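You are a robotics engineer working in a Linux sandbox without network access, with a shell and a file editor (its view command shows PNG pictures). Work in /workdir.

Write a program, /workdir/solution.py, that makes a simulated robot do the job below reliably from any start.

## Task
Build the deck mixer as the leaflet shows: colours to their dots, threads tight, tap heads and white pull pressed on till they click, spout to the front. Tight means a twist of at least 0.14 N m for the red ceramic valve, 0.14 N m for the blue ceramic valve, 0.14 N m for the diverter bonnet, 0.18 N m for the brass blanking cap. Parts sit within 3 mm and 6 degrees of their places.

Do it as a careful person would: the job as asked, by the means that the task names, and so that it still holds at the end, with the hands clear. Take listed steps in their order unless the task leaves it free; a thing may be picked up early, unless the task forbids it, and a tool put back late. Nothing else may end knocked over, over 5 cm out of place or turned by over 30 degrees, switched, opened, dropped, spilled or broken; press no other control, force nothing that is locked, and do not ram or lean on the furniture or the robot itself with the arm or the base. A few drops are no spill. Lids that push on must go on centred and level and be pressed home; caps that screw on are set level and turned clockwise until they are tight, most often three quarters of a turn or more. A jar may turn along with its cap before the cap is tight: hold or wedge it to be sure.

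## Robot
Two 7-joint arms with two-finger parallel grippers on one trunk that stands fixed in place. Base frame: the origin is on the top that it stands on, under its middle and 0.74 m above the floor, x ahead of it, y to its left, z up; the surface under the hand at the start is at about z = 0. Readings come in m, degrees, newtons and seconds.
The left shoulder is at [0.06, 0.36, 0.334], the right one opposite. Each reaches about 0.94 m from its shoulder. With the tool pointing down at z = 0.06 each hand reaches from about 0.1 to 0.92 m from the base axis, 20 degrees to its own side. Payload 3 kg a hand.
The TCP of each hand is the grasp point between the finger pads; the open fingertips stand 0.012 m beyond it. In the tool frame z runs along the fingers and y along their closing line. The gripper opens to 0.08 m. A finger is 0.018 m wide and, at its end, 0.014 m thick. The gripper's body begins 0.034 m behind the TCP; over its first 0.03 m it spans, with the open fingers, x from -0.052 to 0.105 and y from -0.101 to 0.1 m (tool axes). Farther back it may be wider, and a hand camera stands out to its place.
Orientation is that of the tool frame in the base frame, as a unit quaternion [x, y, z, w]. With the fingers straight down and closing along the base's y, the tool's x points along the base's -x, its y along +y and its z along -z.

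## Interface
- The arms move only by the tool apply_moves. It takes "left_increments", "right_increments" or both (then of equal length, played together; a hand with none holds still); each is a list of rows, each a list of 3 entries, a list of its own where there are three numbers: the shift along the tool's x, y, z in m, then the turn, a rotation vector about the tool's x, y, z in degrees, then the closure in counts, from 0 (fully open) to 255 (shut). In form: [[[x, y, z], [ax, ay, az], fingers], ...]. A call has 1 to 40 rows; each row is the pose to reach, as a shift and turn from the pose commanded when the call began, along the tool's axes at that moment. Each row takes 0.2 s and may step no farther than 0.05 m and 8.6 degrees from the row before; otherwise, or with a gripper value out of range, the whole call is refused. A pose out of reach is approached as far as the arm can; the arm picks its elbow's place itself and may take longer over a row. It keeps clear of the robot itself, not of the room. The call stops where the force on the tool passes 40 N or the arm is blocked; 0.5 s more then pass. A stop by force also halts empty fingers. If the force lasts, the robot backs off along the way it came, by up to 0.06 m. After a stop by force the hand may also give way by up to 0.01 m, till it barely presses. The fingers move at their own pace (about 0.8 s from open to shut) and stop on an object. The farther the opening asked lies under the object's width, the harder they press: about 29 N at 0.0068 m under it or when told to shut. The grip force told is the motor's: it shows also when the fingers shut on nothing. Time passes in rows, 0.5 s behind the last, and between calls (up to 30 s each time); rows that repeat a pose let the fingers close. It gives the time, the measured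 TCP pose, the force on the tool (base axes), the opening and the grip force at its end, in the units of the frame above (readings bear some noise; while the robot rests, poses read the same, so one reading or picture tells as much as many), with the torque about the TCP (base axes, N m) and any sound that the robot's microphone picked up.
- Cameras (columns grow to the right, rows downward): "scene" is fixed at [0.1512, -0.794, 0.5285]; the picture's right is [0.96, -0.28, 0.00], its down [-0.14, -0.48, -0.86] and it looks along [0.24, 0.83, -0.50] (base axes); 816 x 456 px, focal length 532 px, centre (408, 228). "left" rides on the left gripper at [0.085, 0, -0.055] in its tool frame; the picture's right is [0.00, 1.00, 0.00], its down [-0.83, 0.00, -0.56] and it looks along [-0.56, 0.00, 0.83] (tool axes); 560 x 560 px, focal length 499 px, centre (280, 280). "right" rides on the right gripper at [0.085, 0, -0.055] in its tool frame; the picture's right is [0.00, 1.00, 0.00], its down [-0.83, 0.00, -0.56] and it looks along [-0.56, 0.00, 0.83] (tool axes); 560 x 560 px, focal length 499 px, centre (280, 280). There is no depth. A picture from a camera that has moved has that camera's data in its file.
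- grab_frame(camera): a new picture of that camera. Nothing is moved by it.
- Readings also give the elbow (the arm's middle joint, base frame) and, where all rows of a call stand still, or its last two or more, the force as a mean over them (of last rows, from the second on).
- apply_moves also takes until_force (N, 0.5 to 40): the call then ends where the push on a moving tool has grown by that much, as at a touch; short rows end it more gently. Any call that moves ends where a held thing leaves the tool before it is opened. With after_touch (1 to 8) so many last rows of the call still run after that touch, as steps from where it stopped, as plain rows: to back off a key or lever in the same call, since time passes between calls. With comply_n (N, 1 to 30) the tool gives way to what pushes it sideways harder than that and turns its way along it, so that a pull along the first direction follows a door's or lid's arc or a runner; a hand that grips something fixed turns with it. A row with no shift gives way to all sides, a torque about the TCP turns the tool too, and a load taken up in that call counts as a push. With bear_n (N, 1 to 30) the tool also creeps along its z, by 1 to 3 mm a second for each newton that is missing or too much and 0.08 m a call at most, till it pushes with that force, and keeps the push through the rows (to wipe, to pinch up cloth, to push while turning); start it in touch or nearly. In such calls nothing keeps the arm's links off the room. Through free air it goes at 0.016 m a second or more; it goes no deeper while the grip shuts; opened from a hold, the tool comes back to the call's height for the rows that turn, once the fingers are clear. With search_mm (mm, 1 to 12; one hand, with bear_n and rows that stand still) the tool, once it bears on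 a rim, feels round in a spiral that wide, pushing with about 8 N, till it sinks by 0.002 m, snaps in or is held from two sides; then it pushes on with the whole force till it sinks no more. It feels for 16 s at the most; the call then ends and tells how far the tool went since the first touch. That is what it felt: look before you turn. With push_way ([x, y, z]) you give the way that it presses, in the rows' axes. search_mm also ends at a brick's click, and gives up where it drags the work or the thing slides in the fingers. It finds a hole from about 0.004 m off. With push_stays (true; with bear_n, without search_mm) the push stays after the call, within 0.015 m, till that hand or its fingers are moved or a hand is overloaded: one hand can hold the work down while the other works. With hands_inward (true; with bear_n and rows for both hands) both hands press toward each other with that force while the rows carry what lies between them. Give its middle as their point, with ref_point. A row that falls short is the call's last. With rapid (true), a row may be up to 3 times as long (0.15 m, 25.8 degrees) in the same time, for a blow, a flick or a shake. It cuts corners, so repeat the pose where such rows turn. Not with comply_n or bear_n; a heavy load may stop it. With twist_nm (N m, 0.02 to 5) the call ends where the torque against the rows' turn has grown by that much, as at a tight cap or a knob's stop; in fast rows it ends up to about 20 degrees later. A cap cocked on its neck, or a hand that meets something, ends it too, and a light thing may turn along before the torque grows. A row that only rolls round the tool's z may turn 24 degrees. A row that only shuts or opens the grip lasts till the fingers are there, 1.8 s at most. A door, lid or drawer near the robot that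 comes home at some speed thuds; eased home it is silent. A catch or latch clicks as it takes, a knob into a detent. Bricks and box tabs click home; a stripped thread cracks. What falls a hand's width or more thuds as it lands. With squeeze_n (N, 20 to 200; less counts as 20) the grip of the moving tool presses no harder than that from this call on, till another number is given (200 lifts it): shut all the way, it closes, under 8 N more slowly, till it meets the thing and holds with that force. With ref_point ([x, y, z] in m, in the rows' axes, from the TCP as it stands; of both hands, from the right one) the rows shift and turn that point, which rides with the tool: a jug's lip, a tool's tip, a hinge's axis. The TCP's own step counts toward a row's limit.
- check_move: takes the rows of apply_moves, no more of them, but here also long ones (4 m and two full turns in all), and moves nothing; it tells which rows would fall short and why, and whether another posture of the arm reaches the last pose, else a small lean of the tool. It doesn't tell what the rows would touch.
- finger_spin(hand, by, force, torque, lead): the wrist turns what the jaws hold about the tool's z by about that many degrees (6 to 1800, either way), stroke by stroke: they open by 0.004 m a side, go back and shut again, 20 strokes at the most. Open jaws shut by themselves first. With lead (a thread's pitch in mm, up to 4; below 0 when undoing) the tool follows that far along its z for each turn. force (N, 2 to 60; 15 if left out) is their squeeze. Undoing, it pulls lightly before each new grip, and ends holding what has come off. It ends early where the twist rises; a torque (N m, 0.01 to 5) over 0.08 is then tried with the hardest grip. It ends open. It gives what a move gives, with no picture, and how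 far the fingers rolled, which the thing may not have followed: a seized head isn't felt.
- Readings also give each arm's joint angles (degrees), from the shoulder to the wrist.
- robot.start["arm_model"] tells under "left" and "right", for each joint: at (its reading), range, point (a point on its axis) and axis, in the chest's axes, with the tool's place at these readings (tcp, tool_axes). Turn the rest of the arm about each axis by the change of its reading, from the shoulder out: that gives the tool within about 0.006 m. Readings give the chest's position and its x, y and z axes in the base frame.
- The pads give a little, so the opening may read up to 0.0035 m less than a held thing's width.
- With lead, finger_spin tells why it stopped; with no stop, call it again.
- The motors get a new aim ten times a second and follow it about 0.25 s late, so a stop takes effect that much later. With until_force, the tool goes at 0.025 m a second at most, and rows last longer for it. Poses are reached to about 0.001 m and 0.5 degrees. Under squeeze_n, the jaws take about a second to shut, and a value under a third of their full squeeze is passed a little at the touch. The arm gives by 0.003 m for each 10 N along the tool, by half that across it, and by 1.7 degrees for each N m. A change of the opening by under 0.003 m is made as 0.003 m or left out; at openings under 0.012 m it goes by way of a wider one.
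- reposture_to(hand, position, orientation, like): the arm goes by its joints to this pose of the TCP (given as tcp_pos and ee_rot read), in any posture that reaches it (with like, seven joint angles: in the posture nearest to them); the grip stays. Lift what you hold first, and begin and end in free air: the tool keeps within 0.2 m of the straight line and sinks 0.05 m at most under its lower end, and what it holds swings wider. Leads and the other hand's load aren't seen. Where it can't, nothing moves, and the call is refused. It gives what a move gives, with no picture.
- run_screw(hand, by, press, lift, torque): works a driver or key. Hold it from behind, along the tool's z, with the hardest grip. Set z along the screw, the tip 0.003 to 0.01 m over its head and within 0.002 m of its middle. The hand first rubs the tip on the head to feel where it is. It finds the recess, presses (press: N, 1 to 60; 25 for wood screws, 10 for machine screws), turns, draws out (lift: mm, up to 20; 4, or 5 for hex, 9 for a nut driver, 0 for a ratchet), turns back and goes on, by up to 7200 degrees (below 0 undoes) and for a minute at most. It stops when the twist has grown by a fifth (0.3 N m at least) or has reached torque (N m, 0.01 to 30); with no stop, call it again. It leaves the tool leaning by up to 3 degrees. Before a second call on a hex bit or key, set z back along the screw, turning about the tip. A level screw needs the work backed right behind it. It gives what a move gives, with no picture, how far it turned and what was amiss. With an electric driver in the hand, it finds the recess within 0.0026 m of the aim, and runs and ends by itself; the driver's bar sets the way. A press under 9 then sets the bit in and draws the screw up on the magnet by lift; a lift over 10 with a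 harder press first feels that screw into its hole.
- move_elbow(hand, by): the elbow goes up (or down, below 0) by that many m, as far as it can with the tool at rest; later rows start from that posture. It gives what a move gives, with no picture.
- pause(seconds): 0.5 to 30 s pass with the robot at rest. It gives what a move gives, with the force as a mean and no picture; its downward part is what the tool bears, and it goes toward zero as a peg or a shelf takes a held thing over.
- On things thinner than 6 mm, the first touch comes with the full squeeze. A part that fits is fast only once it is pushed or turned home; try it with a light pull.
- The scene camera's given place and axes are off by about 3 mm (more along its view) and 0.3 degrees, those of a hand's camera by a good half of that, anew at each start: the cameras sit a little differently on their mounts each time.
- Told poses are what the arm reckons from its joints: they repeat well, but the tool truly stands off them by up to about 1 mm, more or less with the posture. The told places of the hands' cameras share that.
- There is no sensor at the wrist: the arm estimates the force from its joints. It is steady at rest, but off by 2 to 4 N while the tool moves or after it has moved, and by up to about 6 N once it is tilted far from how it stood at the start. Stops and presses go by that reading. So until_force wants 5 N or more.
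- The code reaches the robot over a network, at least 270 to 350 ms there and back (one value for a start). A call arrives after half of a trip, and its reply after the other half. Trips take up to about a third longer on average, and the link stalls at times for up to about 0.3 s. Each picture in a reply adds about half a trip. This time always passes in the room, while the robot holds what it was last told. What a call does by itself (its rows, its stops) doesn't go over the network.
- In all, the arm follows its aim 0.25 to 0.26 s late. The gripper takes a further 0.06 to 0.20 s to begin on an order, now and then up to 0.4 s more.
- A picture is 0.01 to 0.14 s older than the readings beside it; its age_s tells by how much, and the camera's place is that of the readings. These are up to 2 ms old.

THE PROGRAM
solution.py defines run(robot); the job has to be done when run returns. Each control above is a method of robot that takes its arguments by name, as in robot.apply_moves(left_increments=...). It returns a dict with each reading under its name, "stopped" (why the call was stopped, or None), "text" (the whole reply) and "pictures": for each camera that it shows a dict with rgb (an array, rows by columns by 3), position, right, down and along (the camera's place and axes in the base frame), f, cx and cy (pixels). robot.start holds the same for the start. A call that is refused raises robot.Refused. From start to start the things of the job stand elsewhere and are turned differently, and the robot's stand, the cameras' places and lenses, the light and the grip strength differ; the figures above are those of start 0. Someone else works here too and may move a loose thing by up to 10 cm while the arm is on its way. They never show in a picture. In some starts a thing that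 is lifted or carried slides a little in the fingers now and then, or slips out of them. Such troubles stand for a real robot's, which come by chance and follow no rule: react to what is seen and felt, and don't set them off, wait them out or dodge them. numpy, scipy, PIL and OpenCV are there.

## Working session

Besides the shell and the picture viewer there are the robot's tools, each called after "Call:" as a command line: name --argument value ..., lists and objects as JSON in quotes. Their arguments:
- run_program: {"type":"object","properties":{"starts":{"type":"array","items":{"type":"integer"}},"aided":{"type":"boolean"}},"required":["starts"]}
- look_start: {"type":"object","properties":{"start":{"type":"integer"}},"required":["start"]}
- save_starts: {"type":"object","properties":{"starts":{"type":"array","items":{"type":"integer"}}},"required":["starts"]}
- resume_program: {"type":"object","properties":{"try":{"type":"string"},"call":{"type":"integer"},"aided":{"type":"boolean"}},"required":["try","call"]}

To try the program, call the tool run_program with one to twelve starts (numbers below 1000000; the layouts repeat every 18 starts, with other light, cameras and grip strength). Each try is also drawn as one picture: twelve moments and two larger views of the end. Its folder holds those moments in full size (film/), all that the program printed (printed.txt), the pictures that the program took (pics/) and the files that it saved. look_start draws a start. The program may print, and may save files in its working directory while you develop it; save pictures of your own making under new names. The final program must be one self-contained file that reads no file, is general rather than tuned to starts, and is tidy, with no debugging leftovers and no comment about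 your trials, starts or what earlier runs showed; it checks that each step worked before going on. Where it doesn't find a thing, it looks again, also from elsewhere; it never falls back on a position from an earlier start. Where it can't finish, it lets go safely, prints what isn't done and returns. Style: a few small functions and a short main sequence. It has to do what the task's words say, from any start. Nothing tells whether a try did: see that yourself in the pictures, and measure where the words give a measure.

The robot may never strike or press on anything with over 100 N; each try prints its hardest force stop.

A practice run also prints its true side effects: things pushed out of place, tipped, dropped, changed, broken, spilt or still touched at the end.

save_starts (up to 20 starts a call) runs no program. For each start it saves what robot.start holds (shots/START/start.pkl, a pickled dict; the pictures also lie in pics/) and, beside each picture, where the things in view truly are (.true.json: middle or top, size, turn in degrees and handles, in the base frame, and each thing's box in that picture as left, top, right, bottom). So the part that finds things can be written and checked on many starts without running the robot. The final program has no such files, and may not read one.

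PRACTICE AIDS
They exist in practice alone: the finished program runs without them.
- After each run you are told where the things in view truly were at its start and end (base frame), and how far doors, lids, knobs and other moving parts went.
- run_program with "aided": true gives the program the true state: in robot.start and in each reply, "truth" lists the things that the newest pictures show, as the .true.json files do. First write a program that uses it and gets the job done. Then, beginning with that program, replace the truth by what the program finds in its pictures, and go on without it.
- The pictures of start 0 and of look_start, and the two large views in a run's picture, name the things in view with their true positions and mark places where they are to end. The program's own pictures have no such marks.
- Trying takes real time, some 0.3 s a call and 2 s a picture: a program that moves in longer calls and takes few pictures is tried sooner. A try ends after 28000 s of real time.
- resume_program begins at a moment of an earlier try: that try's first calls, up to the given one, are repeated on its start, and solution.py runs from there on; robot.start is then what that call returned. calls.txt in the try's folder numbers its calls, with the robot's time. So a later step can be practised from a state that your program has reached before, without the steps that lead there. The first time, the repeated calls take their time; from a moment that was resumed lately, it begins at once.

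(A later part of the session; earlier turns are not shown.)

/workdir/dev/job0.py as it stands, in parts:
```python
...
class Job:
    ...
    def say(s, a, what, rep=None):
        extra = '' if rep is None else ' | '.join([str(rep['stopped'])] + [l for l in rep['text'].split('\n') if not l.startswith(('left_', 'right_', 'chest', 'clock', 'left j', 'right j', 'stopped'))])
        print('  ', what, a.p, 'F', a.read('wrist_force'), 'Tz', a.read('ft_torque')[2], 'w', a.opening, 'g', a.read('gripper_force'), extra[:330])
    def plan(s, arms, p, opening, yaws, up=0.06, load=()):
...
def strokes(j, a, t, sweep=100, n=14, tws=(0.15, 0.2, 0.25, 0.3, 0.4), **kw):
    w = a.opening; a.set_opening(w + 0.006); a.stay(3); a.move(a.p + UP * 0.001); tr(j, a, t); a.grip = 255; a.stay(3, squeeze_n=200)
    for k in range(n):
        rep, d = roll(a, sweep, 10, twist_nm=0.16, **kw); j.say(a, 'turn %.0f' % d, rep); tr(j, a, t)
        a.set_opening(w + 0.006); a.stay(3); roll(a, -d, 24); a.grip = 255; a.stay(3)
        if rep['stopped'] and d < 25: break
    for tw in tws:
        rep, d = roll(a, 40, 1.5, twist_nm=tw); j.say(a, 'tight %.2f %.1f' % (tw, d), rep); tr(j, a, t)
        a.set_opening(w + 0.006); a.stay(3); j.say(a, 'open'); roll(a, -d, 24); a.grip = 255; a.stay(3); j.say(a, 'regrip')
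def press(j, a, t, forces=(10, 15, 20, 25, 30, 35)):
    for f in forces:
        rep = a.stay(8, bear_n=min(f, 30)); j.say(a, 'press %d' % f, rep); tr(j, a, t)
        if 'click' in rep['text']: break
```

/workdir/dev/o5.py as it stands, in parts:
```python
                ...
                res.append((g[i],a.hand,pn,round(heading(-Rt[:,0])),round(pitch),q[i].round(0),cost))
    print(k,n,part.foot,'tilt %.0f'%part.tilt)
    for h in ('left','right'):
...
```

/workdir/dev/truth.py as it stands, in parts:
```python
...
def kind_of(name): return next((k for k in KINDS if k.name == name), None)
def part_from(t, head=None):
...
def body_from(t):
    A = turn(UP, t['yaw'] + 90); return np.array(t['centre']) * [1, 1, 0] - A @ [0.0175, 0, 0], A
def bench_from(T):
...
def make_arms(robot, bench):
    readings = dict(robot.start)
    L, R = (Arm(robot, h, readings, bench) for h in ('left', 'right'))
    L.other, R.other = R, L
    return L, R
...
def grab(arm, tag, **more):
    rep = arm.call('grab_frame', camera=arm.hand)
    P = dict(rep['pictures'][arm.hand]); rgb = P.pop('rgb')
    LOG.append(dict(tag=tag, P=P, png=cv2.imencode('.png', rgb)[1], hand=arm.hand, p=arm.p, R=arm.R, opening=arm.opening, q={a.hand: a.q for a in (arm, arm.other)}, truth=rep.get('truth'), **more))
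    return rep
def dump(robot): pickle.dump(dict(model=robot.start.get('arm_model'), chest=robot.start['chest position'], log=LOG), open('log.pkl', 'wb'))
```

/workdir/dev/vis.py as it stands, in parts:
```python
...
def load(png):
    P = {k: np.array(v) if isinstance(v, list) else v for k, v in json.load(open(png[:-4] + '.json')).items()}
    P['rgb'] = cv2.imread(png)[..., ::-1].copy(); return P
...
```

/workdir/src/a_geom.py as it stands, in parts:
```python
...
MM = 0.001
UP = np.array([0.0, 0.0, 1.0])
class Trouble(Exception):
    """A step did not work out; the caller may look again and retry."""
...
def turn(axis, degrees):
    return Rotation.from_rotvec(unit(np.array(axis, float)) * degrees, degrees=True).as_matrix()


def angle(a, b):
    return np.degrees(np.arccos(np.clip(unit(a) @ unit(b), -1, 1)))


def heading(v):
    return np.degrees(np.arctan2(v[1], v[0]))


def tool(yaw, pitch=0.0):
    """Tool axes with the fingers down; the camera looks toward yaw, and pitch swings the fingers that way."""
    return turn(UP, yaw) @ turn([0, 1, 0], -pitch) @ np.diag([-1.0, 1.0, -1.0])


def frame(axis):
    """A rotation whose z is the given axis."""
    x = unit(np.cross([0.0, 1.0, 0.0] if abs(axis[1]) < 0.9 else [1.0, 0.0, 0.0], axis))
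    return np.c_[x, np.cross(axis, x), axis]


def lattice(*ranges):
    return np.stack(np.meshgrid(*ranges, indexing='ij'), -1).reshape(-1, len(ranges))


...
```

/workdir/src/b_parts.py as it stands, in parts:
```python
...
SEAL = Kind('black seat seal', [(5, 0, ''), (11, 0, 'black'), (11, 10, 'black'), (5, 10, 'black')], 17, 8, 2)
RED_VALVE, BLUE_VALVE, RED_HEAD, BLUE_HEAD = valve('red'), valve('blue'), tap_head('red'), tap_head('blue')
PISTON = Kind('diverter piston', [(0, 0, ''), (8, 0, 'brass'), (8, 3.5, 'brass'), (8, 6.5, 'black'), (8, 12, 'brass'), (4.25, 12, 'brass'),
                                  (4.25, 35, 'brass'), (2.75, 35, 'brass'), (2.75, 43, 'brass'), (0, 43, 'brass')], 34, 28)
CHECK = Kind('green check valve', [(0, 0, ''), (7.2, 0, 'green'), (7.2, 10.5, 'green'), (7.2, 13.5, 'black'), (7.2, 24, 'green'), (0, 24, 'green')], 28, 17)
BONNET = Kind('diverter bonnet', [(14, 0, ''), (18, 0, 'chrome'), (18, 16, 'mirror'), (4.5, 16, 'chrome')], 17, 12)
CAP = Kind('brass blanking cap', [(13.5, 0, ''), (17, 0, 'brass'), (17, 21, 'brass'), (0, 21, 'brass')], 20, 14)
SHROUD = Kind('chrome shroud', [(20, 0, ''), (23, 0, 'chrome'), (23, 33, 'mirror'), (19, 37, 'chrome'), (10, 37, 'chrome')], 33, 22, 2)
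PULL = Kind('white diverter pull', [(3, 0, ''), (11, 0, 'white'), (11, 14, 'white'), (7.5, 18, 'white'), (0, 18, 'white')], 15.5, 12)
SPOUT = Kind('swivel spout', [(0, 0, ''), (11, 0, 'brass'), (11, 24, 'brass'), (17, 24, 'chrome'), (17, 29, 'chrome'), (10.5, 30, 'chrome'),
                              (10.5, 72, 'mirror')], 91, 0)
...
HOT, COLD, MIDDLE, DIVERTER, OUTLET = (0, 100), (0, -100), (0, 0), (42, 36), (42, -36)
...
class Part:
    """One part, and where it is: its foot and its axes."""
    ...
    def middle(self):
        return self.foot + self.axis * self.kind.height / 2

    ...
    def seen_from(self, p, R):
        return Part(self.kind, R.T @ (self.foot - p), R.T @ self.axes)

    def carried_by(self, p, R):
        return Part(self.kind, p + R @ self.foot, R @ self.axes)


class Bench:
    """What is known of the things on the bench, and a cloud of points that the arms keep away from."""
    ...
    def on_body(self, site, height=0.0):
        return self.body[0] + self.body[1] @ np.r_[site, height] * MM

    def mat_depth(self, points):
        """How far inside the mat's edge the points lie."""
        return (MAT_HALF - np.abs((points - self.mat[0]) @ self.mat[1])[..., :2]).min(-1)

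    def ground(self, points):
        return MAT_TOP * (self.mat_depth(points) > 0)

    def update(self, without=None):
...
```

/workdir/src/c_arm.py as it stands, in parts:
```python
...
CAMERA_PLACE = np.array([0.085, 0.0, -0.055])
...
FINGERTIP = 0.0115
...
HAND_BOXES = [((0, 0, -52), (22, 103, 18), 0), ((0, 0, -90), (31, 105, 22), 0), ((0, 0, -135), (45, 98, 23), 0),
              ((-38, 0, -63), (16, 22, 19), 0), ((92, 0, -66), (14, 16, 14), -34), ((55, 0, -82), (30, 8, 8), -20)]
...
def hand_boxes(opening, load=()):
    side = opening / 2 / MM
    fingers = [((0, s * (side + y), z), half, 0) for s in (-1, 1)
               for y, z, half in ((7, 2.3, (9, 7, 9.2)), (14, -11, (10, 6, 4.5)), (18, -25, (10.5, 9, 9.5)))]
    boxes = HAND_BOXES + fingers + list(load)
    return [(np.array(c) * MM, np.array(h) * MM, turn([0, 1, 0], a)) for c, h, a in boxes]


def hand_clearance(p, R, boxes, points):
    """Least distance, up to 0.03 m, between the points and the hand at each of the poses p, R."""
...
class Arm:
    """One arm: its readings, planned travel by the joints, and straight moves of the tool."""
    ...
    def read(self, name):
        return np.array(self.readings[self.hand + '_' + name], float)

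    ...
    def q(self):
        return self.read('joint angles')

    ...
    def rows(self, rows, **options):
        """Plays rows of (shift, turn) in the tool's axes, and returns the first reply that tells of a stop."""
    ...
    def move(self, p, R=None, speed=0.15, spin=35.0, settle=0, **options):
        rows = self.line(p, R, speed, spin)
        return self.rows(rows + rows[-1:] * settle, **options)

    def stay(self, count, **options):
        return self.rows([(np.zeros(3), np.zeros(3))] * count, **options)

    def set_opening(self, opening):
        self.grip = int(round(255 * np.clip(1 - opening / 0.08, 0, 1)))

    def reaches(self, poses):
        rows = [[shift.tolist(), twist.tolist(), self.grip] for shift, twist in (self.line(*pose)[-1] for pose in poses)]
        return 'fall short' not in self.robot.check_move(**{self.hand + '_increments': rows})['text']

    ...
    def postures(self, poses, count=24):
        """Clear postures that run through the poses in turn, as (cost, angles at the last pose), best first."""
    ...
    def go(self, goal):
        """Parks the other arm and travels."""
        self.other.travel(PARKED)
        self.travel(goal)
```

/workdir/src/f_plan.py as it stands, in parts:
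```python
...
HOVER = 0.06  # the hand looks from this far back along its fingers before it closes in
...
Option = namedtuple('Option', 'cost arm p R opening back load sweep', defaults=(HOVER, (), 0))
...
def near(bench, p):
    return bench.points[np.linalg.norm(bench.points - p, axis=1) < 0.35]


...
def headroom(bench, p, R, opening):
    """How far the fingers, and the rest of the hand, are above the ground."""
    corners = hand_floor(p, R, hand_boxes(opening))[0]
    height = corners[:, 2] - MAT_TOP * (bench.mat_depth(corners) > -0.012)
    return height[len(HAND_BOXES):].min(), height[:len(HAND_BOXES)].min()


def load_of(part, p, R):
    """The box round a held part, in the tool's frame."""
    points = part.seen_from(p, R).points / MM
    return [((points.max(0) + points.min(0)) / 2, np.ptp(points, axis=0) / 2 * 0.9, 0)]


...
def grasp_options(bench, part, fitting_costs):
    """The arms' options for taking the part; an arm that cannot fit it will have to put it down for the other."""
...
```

```bash
cd /workdir && cat > src/g_work.py <<'E'


# ------------------------------------------------------------------ handling parts

SQUEEZE = 30


def reach(bench, options, taking=None):
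    """Brings an arm to the hover pose of the best option that it truly reaches, and returns that option."""
    options = list(options)
    for _ in range(4):
        bench.update(without=taking)
        plan = cheapest(bench, options)
        bench.update()
        if plan is None:
            break
        option, arm = plan.option, plan.option.arm
        arm.go(plan.posture)
        if not arm.load:
            arm.set_opening(option.opening)
        if arm.reaches(plan.way + [(option.p, option.R)]):
            arm.move(*plan.way[-1], speed=0.1, settle=2)
            arm.way_out = plan.way[::-1]
            return option
        options = [o for o in options if o.arm is not arm or np.trace(o.R.T @ option.R) < 2.85]
    raise Trouble('no arm has a clear way there')


def back_off(arm):
    arm.move(*arm.way_out.pop(0), speed=0.08, settle=2)


def take(eyes, part):
    """Picks a loose part up. Returns the arm, and the part as it lies in the tool's frame."""
    bench, arms = eyes.bench, eyes.arms
    option = reach(bench, grasp_options(bench, part, {arm: 1 for arm in arms}), part)
    arm, was = option.arm, Part(part.kind, part.foot, part.axes)
    eyes.refine(arm, part)
    swing = turn(UP, heading(part.axis) - heading(was.axis)) if min(was.tilt, 180 - was.tilt) > 50 else np.eye(3)
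    p, R = part.middle + swing @ (option.p - was.middle), swing @ option.R
    bench.update(without=part)
    gap = hand_clearance(p, R, hand_boxes(option.opening), near(bench, p))[0]
    if np.linalg.norm(p - option.p) > 0.012 or angle(part.axis, was.axis) > 15 or gap < 0.001:
        raise Trouble(f'the {part.kind.name} does not lie as expected')
    arm.way_out[0] = (p - R[:, 2] * option.back, R)
    arm.move(p - R[:, 2] * 0.034, R, speed=0.06)
    if arm.move(p, R, speed=0.025, settle=1, until_force=10)['stopped'] and np.linalg.norm(arm.p - p) > 0.003:
        raise Trouble(f'the fingers met something on their way to the {part.kind.name}')
    arm.shut(SQUEEZE)
    held = part.seen_from(arm.p, arm.R)
    arm.load = load_of(held)
    bench.loose.remove(part)
    bench.update()
    back_off(arm)
    return arm, eyes.held(arm, held)


def let_go(arm, slack=0.008):
    arm.set_opening(arm.opening + slack)
    arm.stay(3)
    arm.load = ()


def free_spots(bench, start):
    """Flat places on the bench, far from other things and not far from the start; the best come first."""
    spots = np.c_[lattice(np.arange(0.22, 0.47, 0.015), np.arange(-0.3, 0.301, 0.015)), np.zeros(17 * 41)]
    room = np.minimum(cKDTree(bench.points[:, :2]).query(spots[:, :2])[0], np.abs(bench.mat_depth(spots)) + 0.015)
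    spots[:, 2] = bench.ground(spots)
    chosen = []
    for i in np.argsort(0.03 * np.linalg.norm(spots - start, axis=1) - np.minimum(room, 0.065)):
        if room[i] > 0.035 and all(np.linalg.norm(spots[i] - other) > 0.05 for other in chosen):
            chosen.append(spots[i])
    return chosen[:6]


def resting_options(bench, arm, held):
    """Poses that set the held part down on a free spot: upright if the hand can lean that far, else level."""
    for rank, spot in enumerate(free_spots(bench, arm.p)):
        for pitch in range(-60, 46, 3):
            tilt = held.carried_by(0, tool(0, pitch)).tilt
            cost = min(8 * tilt if tilt < 18 else np.inf, 300 + 8 * abs(tilt - 90) if abs(tilt - 90) < 25 else np.inf)
            for yaw in range(-180, 180, 30) if cost < np.inf else ():
                R = tool(yaw, pitch)
                part = held.carried_by(0, R)
                p = spot - (part.foot if tilt < 50 else part.middle) * [1, 1, 0] - UP * part.points[:, 2].min()
                if min(headroom(bench, p, R, arm.opening + 0.012) - np.array([0.001, 0.004])) > 0:
                    yield Option(cost + 6 * rank, arm, p + UP * 0.005, R, arm.opening + 0.012, HOVER, arm.load)


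def put_down(eyes, arm, held):
    """Sets the held part down where it can be taken anew."""
    option = reach(eyes.bench, resting_options(eyes.bench, arm, held))
    held = eyes.held(arm, held)
    arm.move(option.p + UP * 0.003, option.R, speed=0.05)
    arm.move(option.p - UP * 0.008, option.R, speed=0.008, until_force=6)
    part = held.carried_by(arm.p, arm.R)
    let_go(arm, 0.012)
    back_off(arm)
    eyes.bench.loose.append(part)
    eyes.refine(arm, part)


def fitting_options(bench, arm, held, foot):
    """Poses that hold the part upright with its foot at this place."""
    upright = Rotation.align_vectors([-UP], [held.axis])[0].as_matrix()
    yaws = range(-180, 180, 15)
    if held.kind is SPOUT:
        yaws = [heading(bench.body[1][:, 0]) - heading(tool(0) @ upright @ held.axes[:, 0])]
    for yaw in yaws:
        R = tool(yaw) @ upright
        yield Option(abs(yaw) / 10, arm, foot - R @ held.foot, R, arm.opening + 0.008, 0.065)


def insert(eyes, arm, held, step):
    """Lowers the held part onto its seat, or as near to it as the fingers can follow."""
    bench = eyes.bench
    low = max(step.rest * MM, step.rim * MM + 0.0015 + FINGERTIP - held.foot[2])
    option = reach(bench, fitting_options(bench, arm, held, bench.on_body(step.site) + UP * low))
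    held = eyes.held(arm, held, body=True)
    option = min(fitting_options(bench, arm, held, bench.on_body(step.site) + UP * low), key=lambda o: -np.trace(o.R.T @ option.R))
    p, R = option.p, option.R
    arm.way_out[0] = (p + UP * option.back, R)
    arm.move(p + UP * option.back, R)
    arm.move(p + UP * (step.top * MM + 0.004 - low), R, speed=0.04, settle=2)
    eyes.note(arm, 'pre')
    arm.move(p - UP * 0.001, R, speed=0.008, until_force=8)
    eyes.note(arm, 'in')
    return arm.p[2] - p[2]
E
python3 - <<'E'
import re
s=open('/workdir/src/f_plan.py').read()
s=s.replace('''def load_of(part, p, R):
    """The box round a held part, in the tool's frame."""
    points = part.seen_from(p, R).points / MM''','''def load_of(held):
    """The box round a held part, in the tool's frame."""
    points = held.points / MM''')
s=s.replace("return height[len(HAND_BOXES):].min(), height[:len(HAND_BOXES)].min()","return np.array([height[len(HAND_BOXES):].min(), height[:len(HAND_BOXES)].min()])")
open('/workdir/src/f_plan.py','w').write(s)
s=open('/workdir/src/c_arm.py').read()
s=s.replace('''    def reaches(self''','''    def shut(self, squeeze):
        self.grip = 255
        self.stay(3, squeeze_n=squeeze)

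    def reaches(self''')
open('/workdir/src/c_arm.py','w').write(s)
E
cat > dev/teyes.py <<'E'

class TruthEyes:
    def __init__(s, robot, start):
        np.set_printoptions(precision=4, suppress=True, linewidth=200)
        s.robot = robot
        if 'arm_model' not in robot.start: robot.start['arm_model'] = pickle.load(open('/workdir/shots/%d/start.pkl' % start, 'rb'))['arm_model']
        s.bench = Bench(); s.arms = make_arms(robot, s.bench); s.T = []
    def look(s, arm, tag, **more):
        rep = grab(arm, tag, **more); s.last = rep['pictures'][arm.hand]
        return [t for t in rep['truth'] if 'yaw' in t]
    def part(s, t):
        part = part_from(t)
        if t['tilt'] > 40 and 'ceramic' in t['name'] and 'box' in t:
            P = s.last; rgb = P['rgb'].astype(float); c = 0 if 'red' in t['name'] else 2
            score = rgb[..., c] - np.max(np.delete(rgb, c, 2), 2) * 1.4
            def at(X):
                d = X - P['position']; z = d @ P['along']
                u, v = int(P['cx'] + P['f'] * (d @ P['right']) / z), int(P['cy'] + P['f'] * (d @ P['down']) / z)
                return score[max(v - 2, 0):v + 3, max(u - 2, 0):u + 3].mean()
            part = max((part_from(t, t['yaw'] + k) for k in (-90, 90)), key=lambda q: np.nan_to_num(at(q.foot + q.axis * 0.027), nan=-99))
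        return part
    def survey(s):
        found = {}
        for arm in s.arms:
            arm.move(arm.p * [1, 1, 0] + UP * 0.36); arm.move(np.r_[min(arm.p[0], 0.46), arm.p[1:]])
        for arm, ys in zip(s.arms, ((0.42, 0.21, 0.0), (-0.08, -0.29, -0.5))):
            views = [(np.array([0.34, y, 0.42]) - tool(0, pitch) @ CAMERA_PLACE, tool(0, pitch)) for pitch, way in ((-22, 1), (-50, -1)) for y in ys[::way]]
            arm.go(arm.postures(views[::-1])[0][1])
            for view in views:
                arm.move(*view, settle=2)
                for t in s.look(arm, 'survey'):
                    s.T.append(t)
                    if kind_of(t['name']) and 'box' in t:
                        off = np.abs(np.array(t['box']) - 280).max(); key = (t['name'], tuple(np.round(t['centre'], 2)) if kind_of(t['name']).count > 1 else 0)
                        if key not in found or off < found[key][0]: found[key] = (off, s.part(t))
        b = bench_from(s.T); s.bench.body, s.bench.mat, s.bench.leaflet, s.bench.holder = b.body, b.mat, b.leaflet, b.holder
        for _, p in found.values():
            if not any(np.linalg.norm(p.foot - o.foot) < 0.01 for o in s.bench.loose): s.bench.loose.append(p)
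        s.bench.update(); print('found', len(s.bench.loose))
    def nearest(s, T, part):
        T = [t for t in T if t['name'] == part.kind.name]
        return min(T, key=lambda t: np.linalg.norm(t['centre'] - part.middle)) if T else None
    def refine(s, arm, part):
        t = s.nearest(s.look(arm, 'hover ' + part.kind.name), part)
        if t is None: raise Trouble('lost')
        new = s.part(t); print('   refine', t['centre'], t['yaw'], t['tilt'], 'moved', new.foot - part.foot); part.foot, part.axes = new.foot, new.axes; s.bench.update()
    def held(s, arm, held, body=False):
        T = s.look(arm, ('above ' if body else 'held ') + held.kind.name); world = held.carried_by(arm.p, arm.R); t = s.nearest(T, world)
        if body:
            for b in T:
                if 'body' in b['name']: s.bench.body = body_from(b)
        if t is None or np.linalg.norm(t['centre'] - world.middle) > 0.06: print('   held?', t); return held
        print('   held', t['centre'], t['yaw'], t['tilt'], 'off', arm.R.T @ (t['centre'] - world.middle), 'tilt %.0f' % world.tilt)
        if held.kind is SPOUT: return part_from(t).seen_from(arm.p, arm.R)
        d = arm.R.T @ (t['centre'] - world.middle); new = Part(held.kind, held.foot + d, held.axes)
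        new.foot[1] -= new.middle[1]
        return new
    def note(s, arm, tag, name=None):
        T = s.look(arm, tag); T = sorted(T, key=lambda t: np.linalg.norm(t['centre'] - arm.p))
        print('   note', tag, [(t['name'], t['centre'], t['foot_top_z'], t['yaw'], t['tilt']) for t in T[:1] + [b for b in T if 'body' in b['name']][:1]])
_call = Arm.call
QUIET = ('left_', 'right_', 'chest', 'clock', 'stopped')
def call(self, control, **a):
    rep = _call(self, control, **a)
    extra = [l for l in rep['text'].split('\n') if l and not l.startswith(QUIET)]
    opts = {k: v for k, v in a.items() if k in ('until_force', 'twist_nm', 'bear_n', 'search_mm', 'squeeze_n')}
    if control != 'grab_frame' and (opts or rep['stopped'] or extra):
        print('      %.0f' % rep['clock'], self.hand[0], control[:5], opts, self.p, 'yaw %.1f' % heading(-self.R[:, 0]), 'F', self.read('wrist_force'), 'Tz', self.read('ft_torque')[2], 'w', self.opening, 'g', self.read('gripper_force'), (rep['stopped'] or '')[:90], ' | '.join(extra)[:200])
    return rep
Arm.call = call
_cheapest = cheapest
def cheapest(bench, options):
    t0 = time.process_time(); pl = _cheapest(bench, options)
    if pl: o = pl.option; print('   plan c%.0f' % pl.cost, o.arm.hand, pl.posture.round(0), o.p, 'yaw %.0f lean %.0f' % (heading(-o.R[:, 0]), angle(o.R[:, 2], -UP)), 'entry %.3f' % np.linalg.norm(pl.way[0][0] - pl.way[1][0]), '%.1fs' % (time.process_time() - t0))
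    return pl
E
cat > dev/e13.py <<'E'

Step = namedtuple('Step', 'kind site top rim rest seat finish')
def roll(a, deg, rate, dz=0.0, **kw):
    n = int(np.ceil(abs(deg) / rate)); y0 = heading(a.R[:, 0])
    rep = a.rows([(np.array([0, 0, dz * k / n]), np.array([0, 0, deg * k / n])) for k in range(1, n + 1)], **kw)
    return rep, (y0 - heading(a.R[:, 0]) + 90) % 360 - 90
def screw(eyes, arm, step):
    bench = eyes.bench; kind = step.kind; sweep = 100
    p = bench.on_body(step.site, step.seat) + UP * kind.grip
    o = reach(bench, [Option(abs(yaw - 50) / 10, arm, p, tool(yaw), kind.width + 0.006, HOVER, (), sweep) for yaw in range(-180, 180, 8)])
    arm.move(p + UP * 0.03, o.R); arm.move(p + UP * (step.rest - step.seat) * MM, o.R, speed=0.025, until_force=10)
    arm.shut(60); w = arm.opening; eyes.note(arm, 'grip')
    def back(d):
        arm.set_opening(w + 0.006); arm.stay(3); print('        open Tz', arm.read('ft_torque')[2]); roll(arm, -d, 24); arm.shut(60)
    for k in range(12):
        rep, d = roll(arm, sweep, 8, twist_nm=0.16); eyes.note(arm, 'turn %.0f' % d); back(d)
        if rep['stopped'] and d < 25: break
    for tw in (0.15, 0.2, 0.25, 0.3):
        rep, d = roll(arm, 40, 1.5, twist_nm=tw); eyes.note(arm, 'tight %.2f %.1f' % (tw, d)); back(d)
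    let_go(arm); back_off(arm)
def press(eyes, arm, step):
    for f in (10, 15, 20, 25, 30):
        rep = arm.stay(8, bear_n=f); eyes.note(arm, 'press %d' % f)
        if 'click' in rep['text']: break
    let_go(arm); back_off(arm)
STEPS = [Step(SEAL, HOT, 52, 52, 36, 36, None), Step(SEAL, COLD, 52, 52, 36, 36, None), Step(RED_VALVE, HOT, 52, 52, 46, 46, screw), Step(BLUE_VALVE, COLD, 52, 52, 46, 46, screw),
    Step(PISTON, DIVERTER, 54, 54, 36, 36, None), Step(CHECK, OUTLET, 54, 54, 36, 36, None), Step(BONNET, DIVERTER, 79, 0, 48, 48, screw), Step(CAP, OUTLET, 60, 0, 48, 48, screw),
    Step(SHROUD, HOT, 91, 0, 36, 36, None), Step(SHROUD, COLD, 91, 0, 36, 36, None), Step(RED_HEAD, HOT, 91, 0, 70, 70, press), Step(BLUE_HEAD, COLD, 91, 0, 70, 70, press), Step(PULL, DIVERTER, 79, 0, 64, 64, press),
    Step(SPOUT, MIDDLE, 61, 0, 37, 37, press)]
def fit(eyes, step):
    bench = eyes.bench
    for _ in range(5):
        part = min((p for p in bench.loose if p.kind is step.kind), key=lambda p: np.linalg.norm(p.foot - bench.on_body(step.site)))
        print('TAKE', part.kind.name, part.foot, 'tilt %.0f' % part.tilt)
        try: arm, held = take(eyes, part)
        except Trouble as t: print('TROUBLE', t); continue
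        if angle(held.axis, -UP) < 6 or step.kind is SPOUT: break
        put_down(eyes, arm, held)
    short = insert(eyes, arm, held, step); print('   short by %.4f' % short)
    if step.finish is press: press(eyes, arm, step)
    else:
        let_go(arm); back_off(arm)
        if step.finish: eyes.note(arm, 'set'); step.finish(eyes, arm, step)
    bench.fitted.append(Part(step.kind, np.r_[step.site, step.seat] * MM, np.eye(3))); bench.update()
    T = eyes.look(arm, 'after ' + step.kind.name); print('   AFTER', eyes.nearest(T, bench.fitted[-1].carried_by(*bench.body)), bench.on_body(step.site))
def run(robot):
    eyes = TruthEyes(robot, 0)
    try:
        eyes.survey()
        for step in STEPS: fit(eyes, step)
    finally: dump(robot)
E
cat > dev/build.sh <<'E'
cd /workdir && cat src/a_geom.py src/b_parts.py src/c_arm.py src/f_plan.py src/g_work.py dev/truth.py dev/teyes.py dev/$1 > solution.py && python3 -c "import solution"
E
sh dev/build.sh e13.py
```

```text
(no output)
```

Call:
run_program --starts '[10]' --aided true

```text
start 10: the program crashed; ended at 57 s after 35 calls; force stops 0; side effects: none; picture: runs/020_start10/film.png
truly, at the start (base frame, m): chrome mixer body middle [0.316, -0.095, 0.034], turned -90.0 degrees; chrome shroud middle [0.174, 0.128, 0.019], turned -45.0 degrees; black seat seal middle [0.227, -0.489, 0.005], turned 85.0 degrees; chrome shroud middle [0.414, -0.508, 0.019], turned 18.0 degrees; diverter piston middle [0.397, -0.011, 0.028], turned 161.0 degrees; green check valve middle [0.412, -0.201, 0.018], turned 79.0 degrees; swivel spout middle [0.391, -0.4, 0.068], turned -90.0 degrees; red ceramic valve middle [0.255, -0.345, 0.029], turned -90.0 degrees; red tap head middle [0.33, 0.19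, 0.019], turned -90.0 degrees; blue ceramic valve middle [0.255, 0.155, 0.029], turned -90.0 degrees; blue tap head middle [0.255, -0.415, 0.019], turned -90.0 degrees; diverter bonnet middle [0.407, 0.316, 0.008], turned 164.0 degrees; white diverter pull middle [0.415, 0.21, 0.015], turned -90.0 degrees; brass blanking cap middle [0.447, -0.286, 0.017], turned -54.0 degrees; mixer leaflet middle [0.616, -0.065, 0.133], turned -89.0 degrees; green parts board middle [0.345, -0.095, 0.015], turned -90.0 degrees
truly, at the end (base frame, m): chrome mixer body middle [0.316, -0.095, 0.034], turned -90.0 degrees; black seat seal middle [0.287, 0.08, 0.011], turned 139.0 degrees; chrome shroud middle [0.174, 0.128, 0.019], turned -45.0 degrees; black seat seal middle [0.227, -0.489, 0.005], turned 85.0 degrees; chrome shroud middle [0.414, -0.508, 0.019], turned 18.0 degrees; diverter piston middle [0.397, -0.011, 0.028], turned 161.0 degrees; green check valve middle [0.412, -0.201, 0.018], turned 79.0 degrees; swivel spout middle [0.391, -0.4, 0.068], turned -90.0 degrees; red ceramic valve middle [0.255, -0.345, 0.029], turned -90.0 degrees; red tap head middle [0.33, 0.19, 0.019], turned -90.0 degrees; blue ceramic valve middle [0.255, 0.155, 0.029], turned -90.0 degrees; blue tap head middle [0.255, -0.415, 0.019], turned -90.0 degrees; diverter bonnet middle [0.407, 0.316, 0.008], turned 164.0 degrees; white diverter pull middle [0.415, 0.21, 0.015], turned -90.0 degrees; brass blanking cap middle [0.447, -0.286, 0.017], turned -54.0 degrees; green parts board middle [0.345, -0.095, 0.015], turned -90.0 degrees
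 l apply {} [0.3979 0.4194 0.3382] yaw -0.1 F [ 0.1  1.8 -1.2] Tz 0.05 w 0.0801 g 0.1  left joints allow a turn about the tool's z of: [260.0, -130.0]
      16 l apply {} [0.3984 0.2101 0.3361] yaw -0.1 F [ 0.6  1.6 -1. ] Tz 0.01 w 0.0801 g 0.1  left joints allow a turn about the tool's z of: [290.0, -100.0]
      20 l apply {} [0.3996 0.0002 0.3369] yaw -0.0 F [-0.2  2.7 -1.2] Tz 0.15 w 0.0801 g 0.1  left joints allow a turn about the tool's z of: [240.0, -80.0]
      22 l apply {} [0.3518 0.     0.3198] yaw 0.1 F [-0.7  2.1 -0.5] Tz 0.22 w 0.0801 g 0.1  left joints allow a turn about the tool's z of: [240.0, -80.0]
      26 l apply {} [0.3529 0.2098 0.3196] yaw 0.3 F [-0.5  1.6 -1.2] Tz 0.1 w 0.0801 g 0.0  left joints allow a turn about the tool's z of: [220.0, -100.0]
      29 l apply {} [0.3529 0.4202 0.32  ] yaw -0.2 F [-0.5  1.2 -2.2] Tz 0.04 w 0.0801 g 0.1  left joints allow a turn about the tool's z of: [200.0, -120.0]
      41 r apply {} [ 0.3986 -0.0798  0.3373] yaw 0.2 F [ 0.8 -0.2  2.3] Tz -0.14 w 0.0801 g 0.0  right joints allow a turn about the tool's z of: [90.0, -240.0]
      44 r apply {} [ 0.3975 -0.2905  0.337 ] yaw -0.2 F [ 1.9  2.2 -1. ] Tz 0.11 w 0.0801 g 0.0  right joints allow a turn about the tool's z of: [120.0, -280.0]
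      47 r apply {} [ 0.3991 -0.4994  0.3371] yaw 0.3 F [-0.2  1.3  0.6] Tz 0.02 w 0.0801 g 0.1  right joints allow a turn about the tool's z of: [140.0, -250.0]
      50 r apply {} [ 0.3511 -0.4998  0.3194] yaw -0.2 F [1.9 1.4 0.4] Tz 0.05 w 0.0801 g 0.0  right joints allow a turn about the tool's z of: [130.0, -190.0]
      54 r apply {} [ 0.352  -0.2898  0.3187] yaw -0.2 F [ 0.5 -2.6  0.7] Tz -0.08 w 0.0801 g 0.1  right joints allow a turn about the tool's z of: [110.0, -220.0]
      57 r apply {} [ 0.3521 -0.0798  0.3195] yaw 0.2 F [1.8 0.2 1.4] Tz 0.16 w 0.0801 g 0.2  right joints allow a turn about the tool's z of: [90.0, -230.0]
found 0
Traceback (most recent call last):
  File "solution.py", line 874, in run
    for step in STEPS: fit(eyes, step)
                       ~~~^^^^^^^^^^^^
  File "solution.py", line 857, in fit
    part = min((p for p in bench.loose if p.kind is step.kind), key=lambda p: np.linalg.norm(p.foot - bench.on_body(step.site)))
ValueError: min() iterable argument is empty
```

```bash
cd /workdir && python3 - <<'E'
import pickle
L=pickle.load(open('runs/020_start10/log.pkl','rb'))['log']
print(L[0]['truth'][:3], L[0]['P'])
s=open('dev/teyes.py').read()
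s=s.replace(" and 'box' in t:",":")
s=s.replace("off = np.abs(np.array(t['box']) - 280).max();","off = angle(t['centre'] - s.last['position'], s.last['along']);")
s=s.replace("'clock', 'stopped')","'clock', 'stopped', 'left joints', 'right joints')")
open('dev/teyes.py','w').write(s)
E
sh dev/build.sh e13.py
```

```text
[{'name': 'chrome mixer body', 'centre': [0.316, -0.095, 0.034], 'size': [0.27, 0.099, 0.055], 'yaw': -90.0, 'tilt': 0, 'foot_top_z': [0.006, 0.061]}, {'name': 'chrome shroud', 'centre': [0.174, 0.128, 0.019], 'size': [0.046, 0.046, 0.037], 'yaw': -45.0, 'tilt': 0, 'foot_top_z': [0.0, 0.037]}, {'name': 'black seat seal', 'centre': [0.227, -0.489, 0.005], 'size': [0.022, 0.022, 0.01], 'yaw': 85.0, 'tilt': 0, 'foot_top_z': [0.0, 0.01]}] {'position': array([0.3402, 0.4197, 0.4211]), 'right': array([-2.e-04,  1.e+00, -6.e-04]), 'down': array([9.772e-01, 3.000e-04, 2.122e-01]), 'along': array([ 2.122e-01, -6.000e-04, -9.772e-01]), 'f': 498.7, 'cx': 280.0, 'cy': 280.0, 'age_s': 0.047}
```

Call:
run_program --starts '[10]' --aided true

```text
start 10: the program crashed; ended at 70 s after 45 calls; force stops 0; side effects: mixer seal0 is still touched; picture: runs/021_start10/film.png
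truly, at the start (base frame, m): chrome mixer body middle [0.316, -0.095, 0.034], turned -90.0 degrees; chrome shroud middle [0.174, 0.128, 0.019], turned -45.0 degrees; black seat seal middle [0.227, -0.489, 0.005], turned 85.0 degrees; chrome shroud middle [0.414, -0.508, 0.019], turned 18.0 degrees; diverter piston middle [0.397, -0.011, 0.028], turned 161.0 degrees; green check valve middle [0.412, -0.201, 0.018], turned 79.0 degrees; swivel spout middle [0.391, -0.4, 0.068], turned -90.0 degrees; red ceramic valve middle [0.255, -0.345, 0.029], turned -90.0 degrees; red tap head middle [0.33, 0.19, 0.019], turned -90.0 degrees; blue ceramic valve middle [0.255, 0.155, 0.029], turned -90.0 degrees; blue tap head middle [0.255, -0.415, 0.019], turned -90.0 degrees; diverter bonnet middle [0.407, 0.316, 0.008], turned 164.0 degrees; white diverter pull middle [0.415, 0.21, 0.015], turned -90.0 degrees; brass blanking cap middle [0.447, -0.286, 0.017], turned -54.0 degrees; mixer leaflet middle [0.616, -0.065, 0.133], turned -89.0 degrees; green parts board middle [0.345, -0.095, 0.015], turned -90.0 degrees
truly, at the end (base frame, m): chrome mixer body middle [0.316, -0.095, 0.034], turned -90.0 degrees; black seat seal middle [0.287, 0.08, 0.07], turned 138.0 degrees; chrome shroud middle [0.174, 0.128, 0.019], turned -45.0 degrees; black seat seal middle [0.227, -0.489, 0.005], turned 85.0 degrees; chrome shroud middle [0.414, -0.508, 0.019], turned 18.0 degrees; diverter piston middle [0.397, -0.011, 0.028], turned 161.0 degrees; green check valve middle [0.412, -0.201, 0.018], turned 79.0 degrees; swivel spout middle [0.391, -0.4, 0.068], turned -90.0 degrees; red ceramic valve middle [0.255, -0.345, 0.029], turned -90.0 degrees; red tap head middle [0.33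, 0.19, 0.019], turned -90.0 degrees; blue ceramic valve middle [0.255, 0.155, 0.029], turned -90.0 degrees; blue tap head middle [0.255, -0.415, 0.019], turned -90.0 degrees; diverter bonnet middle [0.407, 0.316, 0.008], turned 164.0 degrees; white diverter pull middle [0.415, 0.21, 0.015], turned -90.0 degrees; brass blanking cap middle [0.447, -0.286, 0.017], turned -54.0 degrees; green parts board middle [0.345, -0.095, 0.015], turned -90.0 degrees
found 14
TAKE black seat seal [0.287 0.08  0.006] tilt 0
   plan c13 right [ 63.  18.  -1. 138.   1.  24. -28.] [0.287 0.08  0.023] yaw 90 lean 0 entry 0.000 0.6s
   refine [0.287, 0.08, 0.011] 139.0 0 moved [0. 0. 0.]
      65 r apply {'until_force': 10} [0.2866 0.0799 0.0235] yaw 90.4 F [0.  1.4 2. ] Tz 0.39 w 0.0366 g 0.0  
      67 r apply {'squeeze_n': 30} [0.2866 0.0798 0.0235] yaw 90.4 F [0.  1.4 2.1] Tz 0.39 w 0.021 g 28.4  
   held [0.287, 0.08, 0.071] 138.0 0 off [ 0.0003  0.0003 -0.0006] tilt 1
Traceback (most recent call last):
  File "solution.py", line 874, in run
    for step in STEPS: fit(eyes, step)
                       ~~~^^^^^^^^^^^^
  File "solution.py", line 863, in fit
    short = insert(eyes, arm, held, step); print('   short by %.4f' % short)
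  File "solution.py", line 700, in insert
    option = reach(bench, fitting_options(bench, arm, held, bench.on_body(step.site) + UP * low))
  File "solution.py", line 608, in reach
    raise Trouble('no arm has a clear way there')
<run_path>.Trouble: no arm has a clear way there
```

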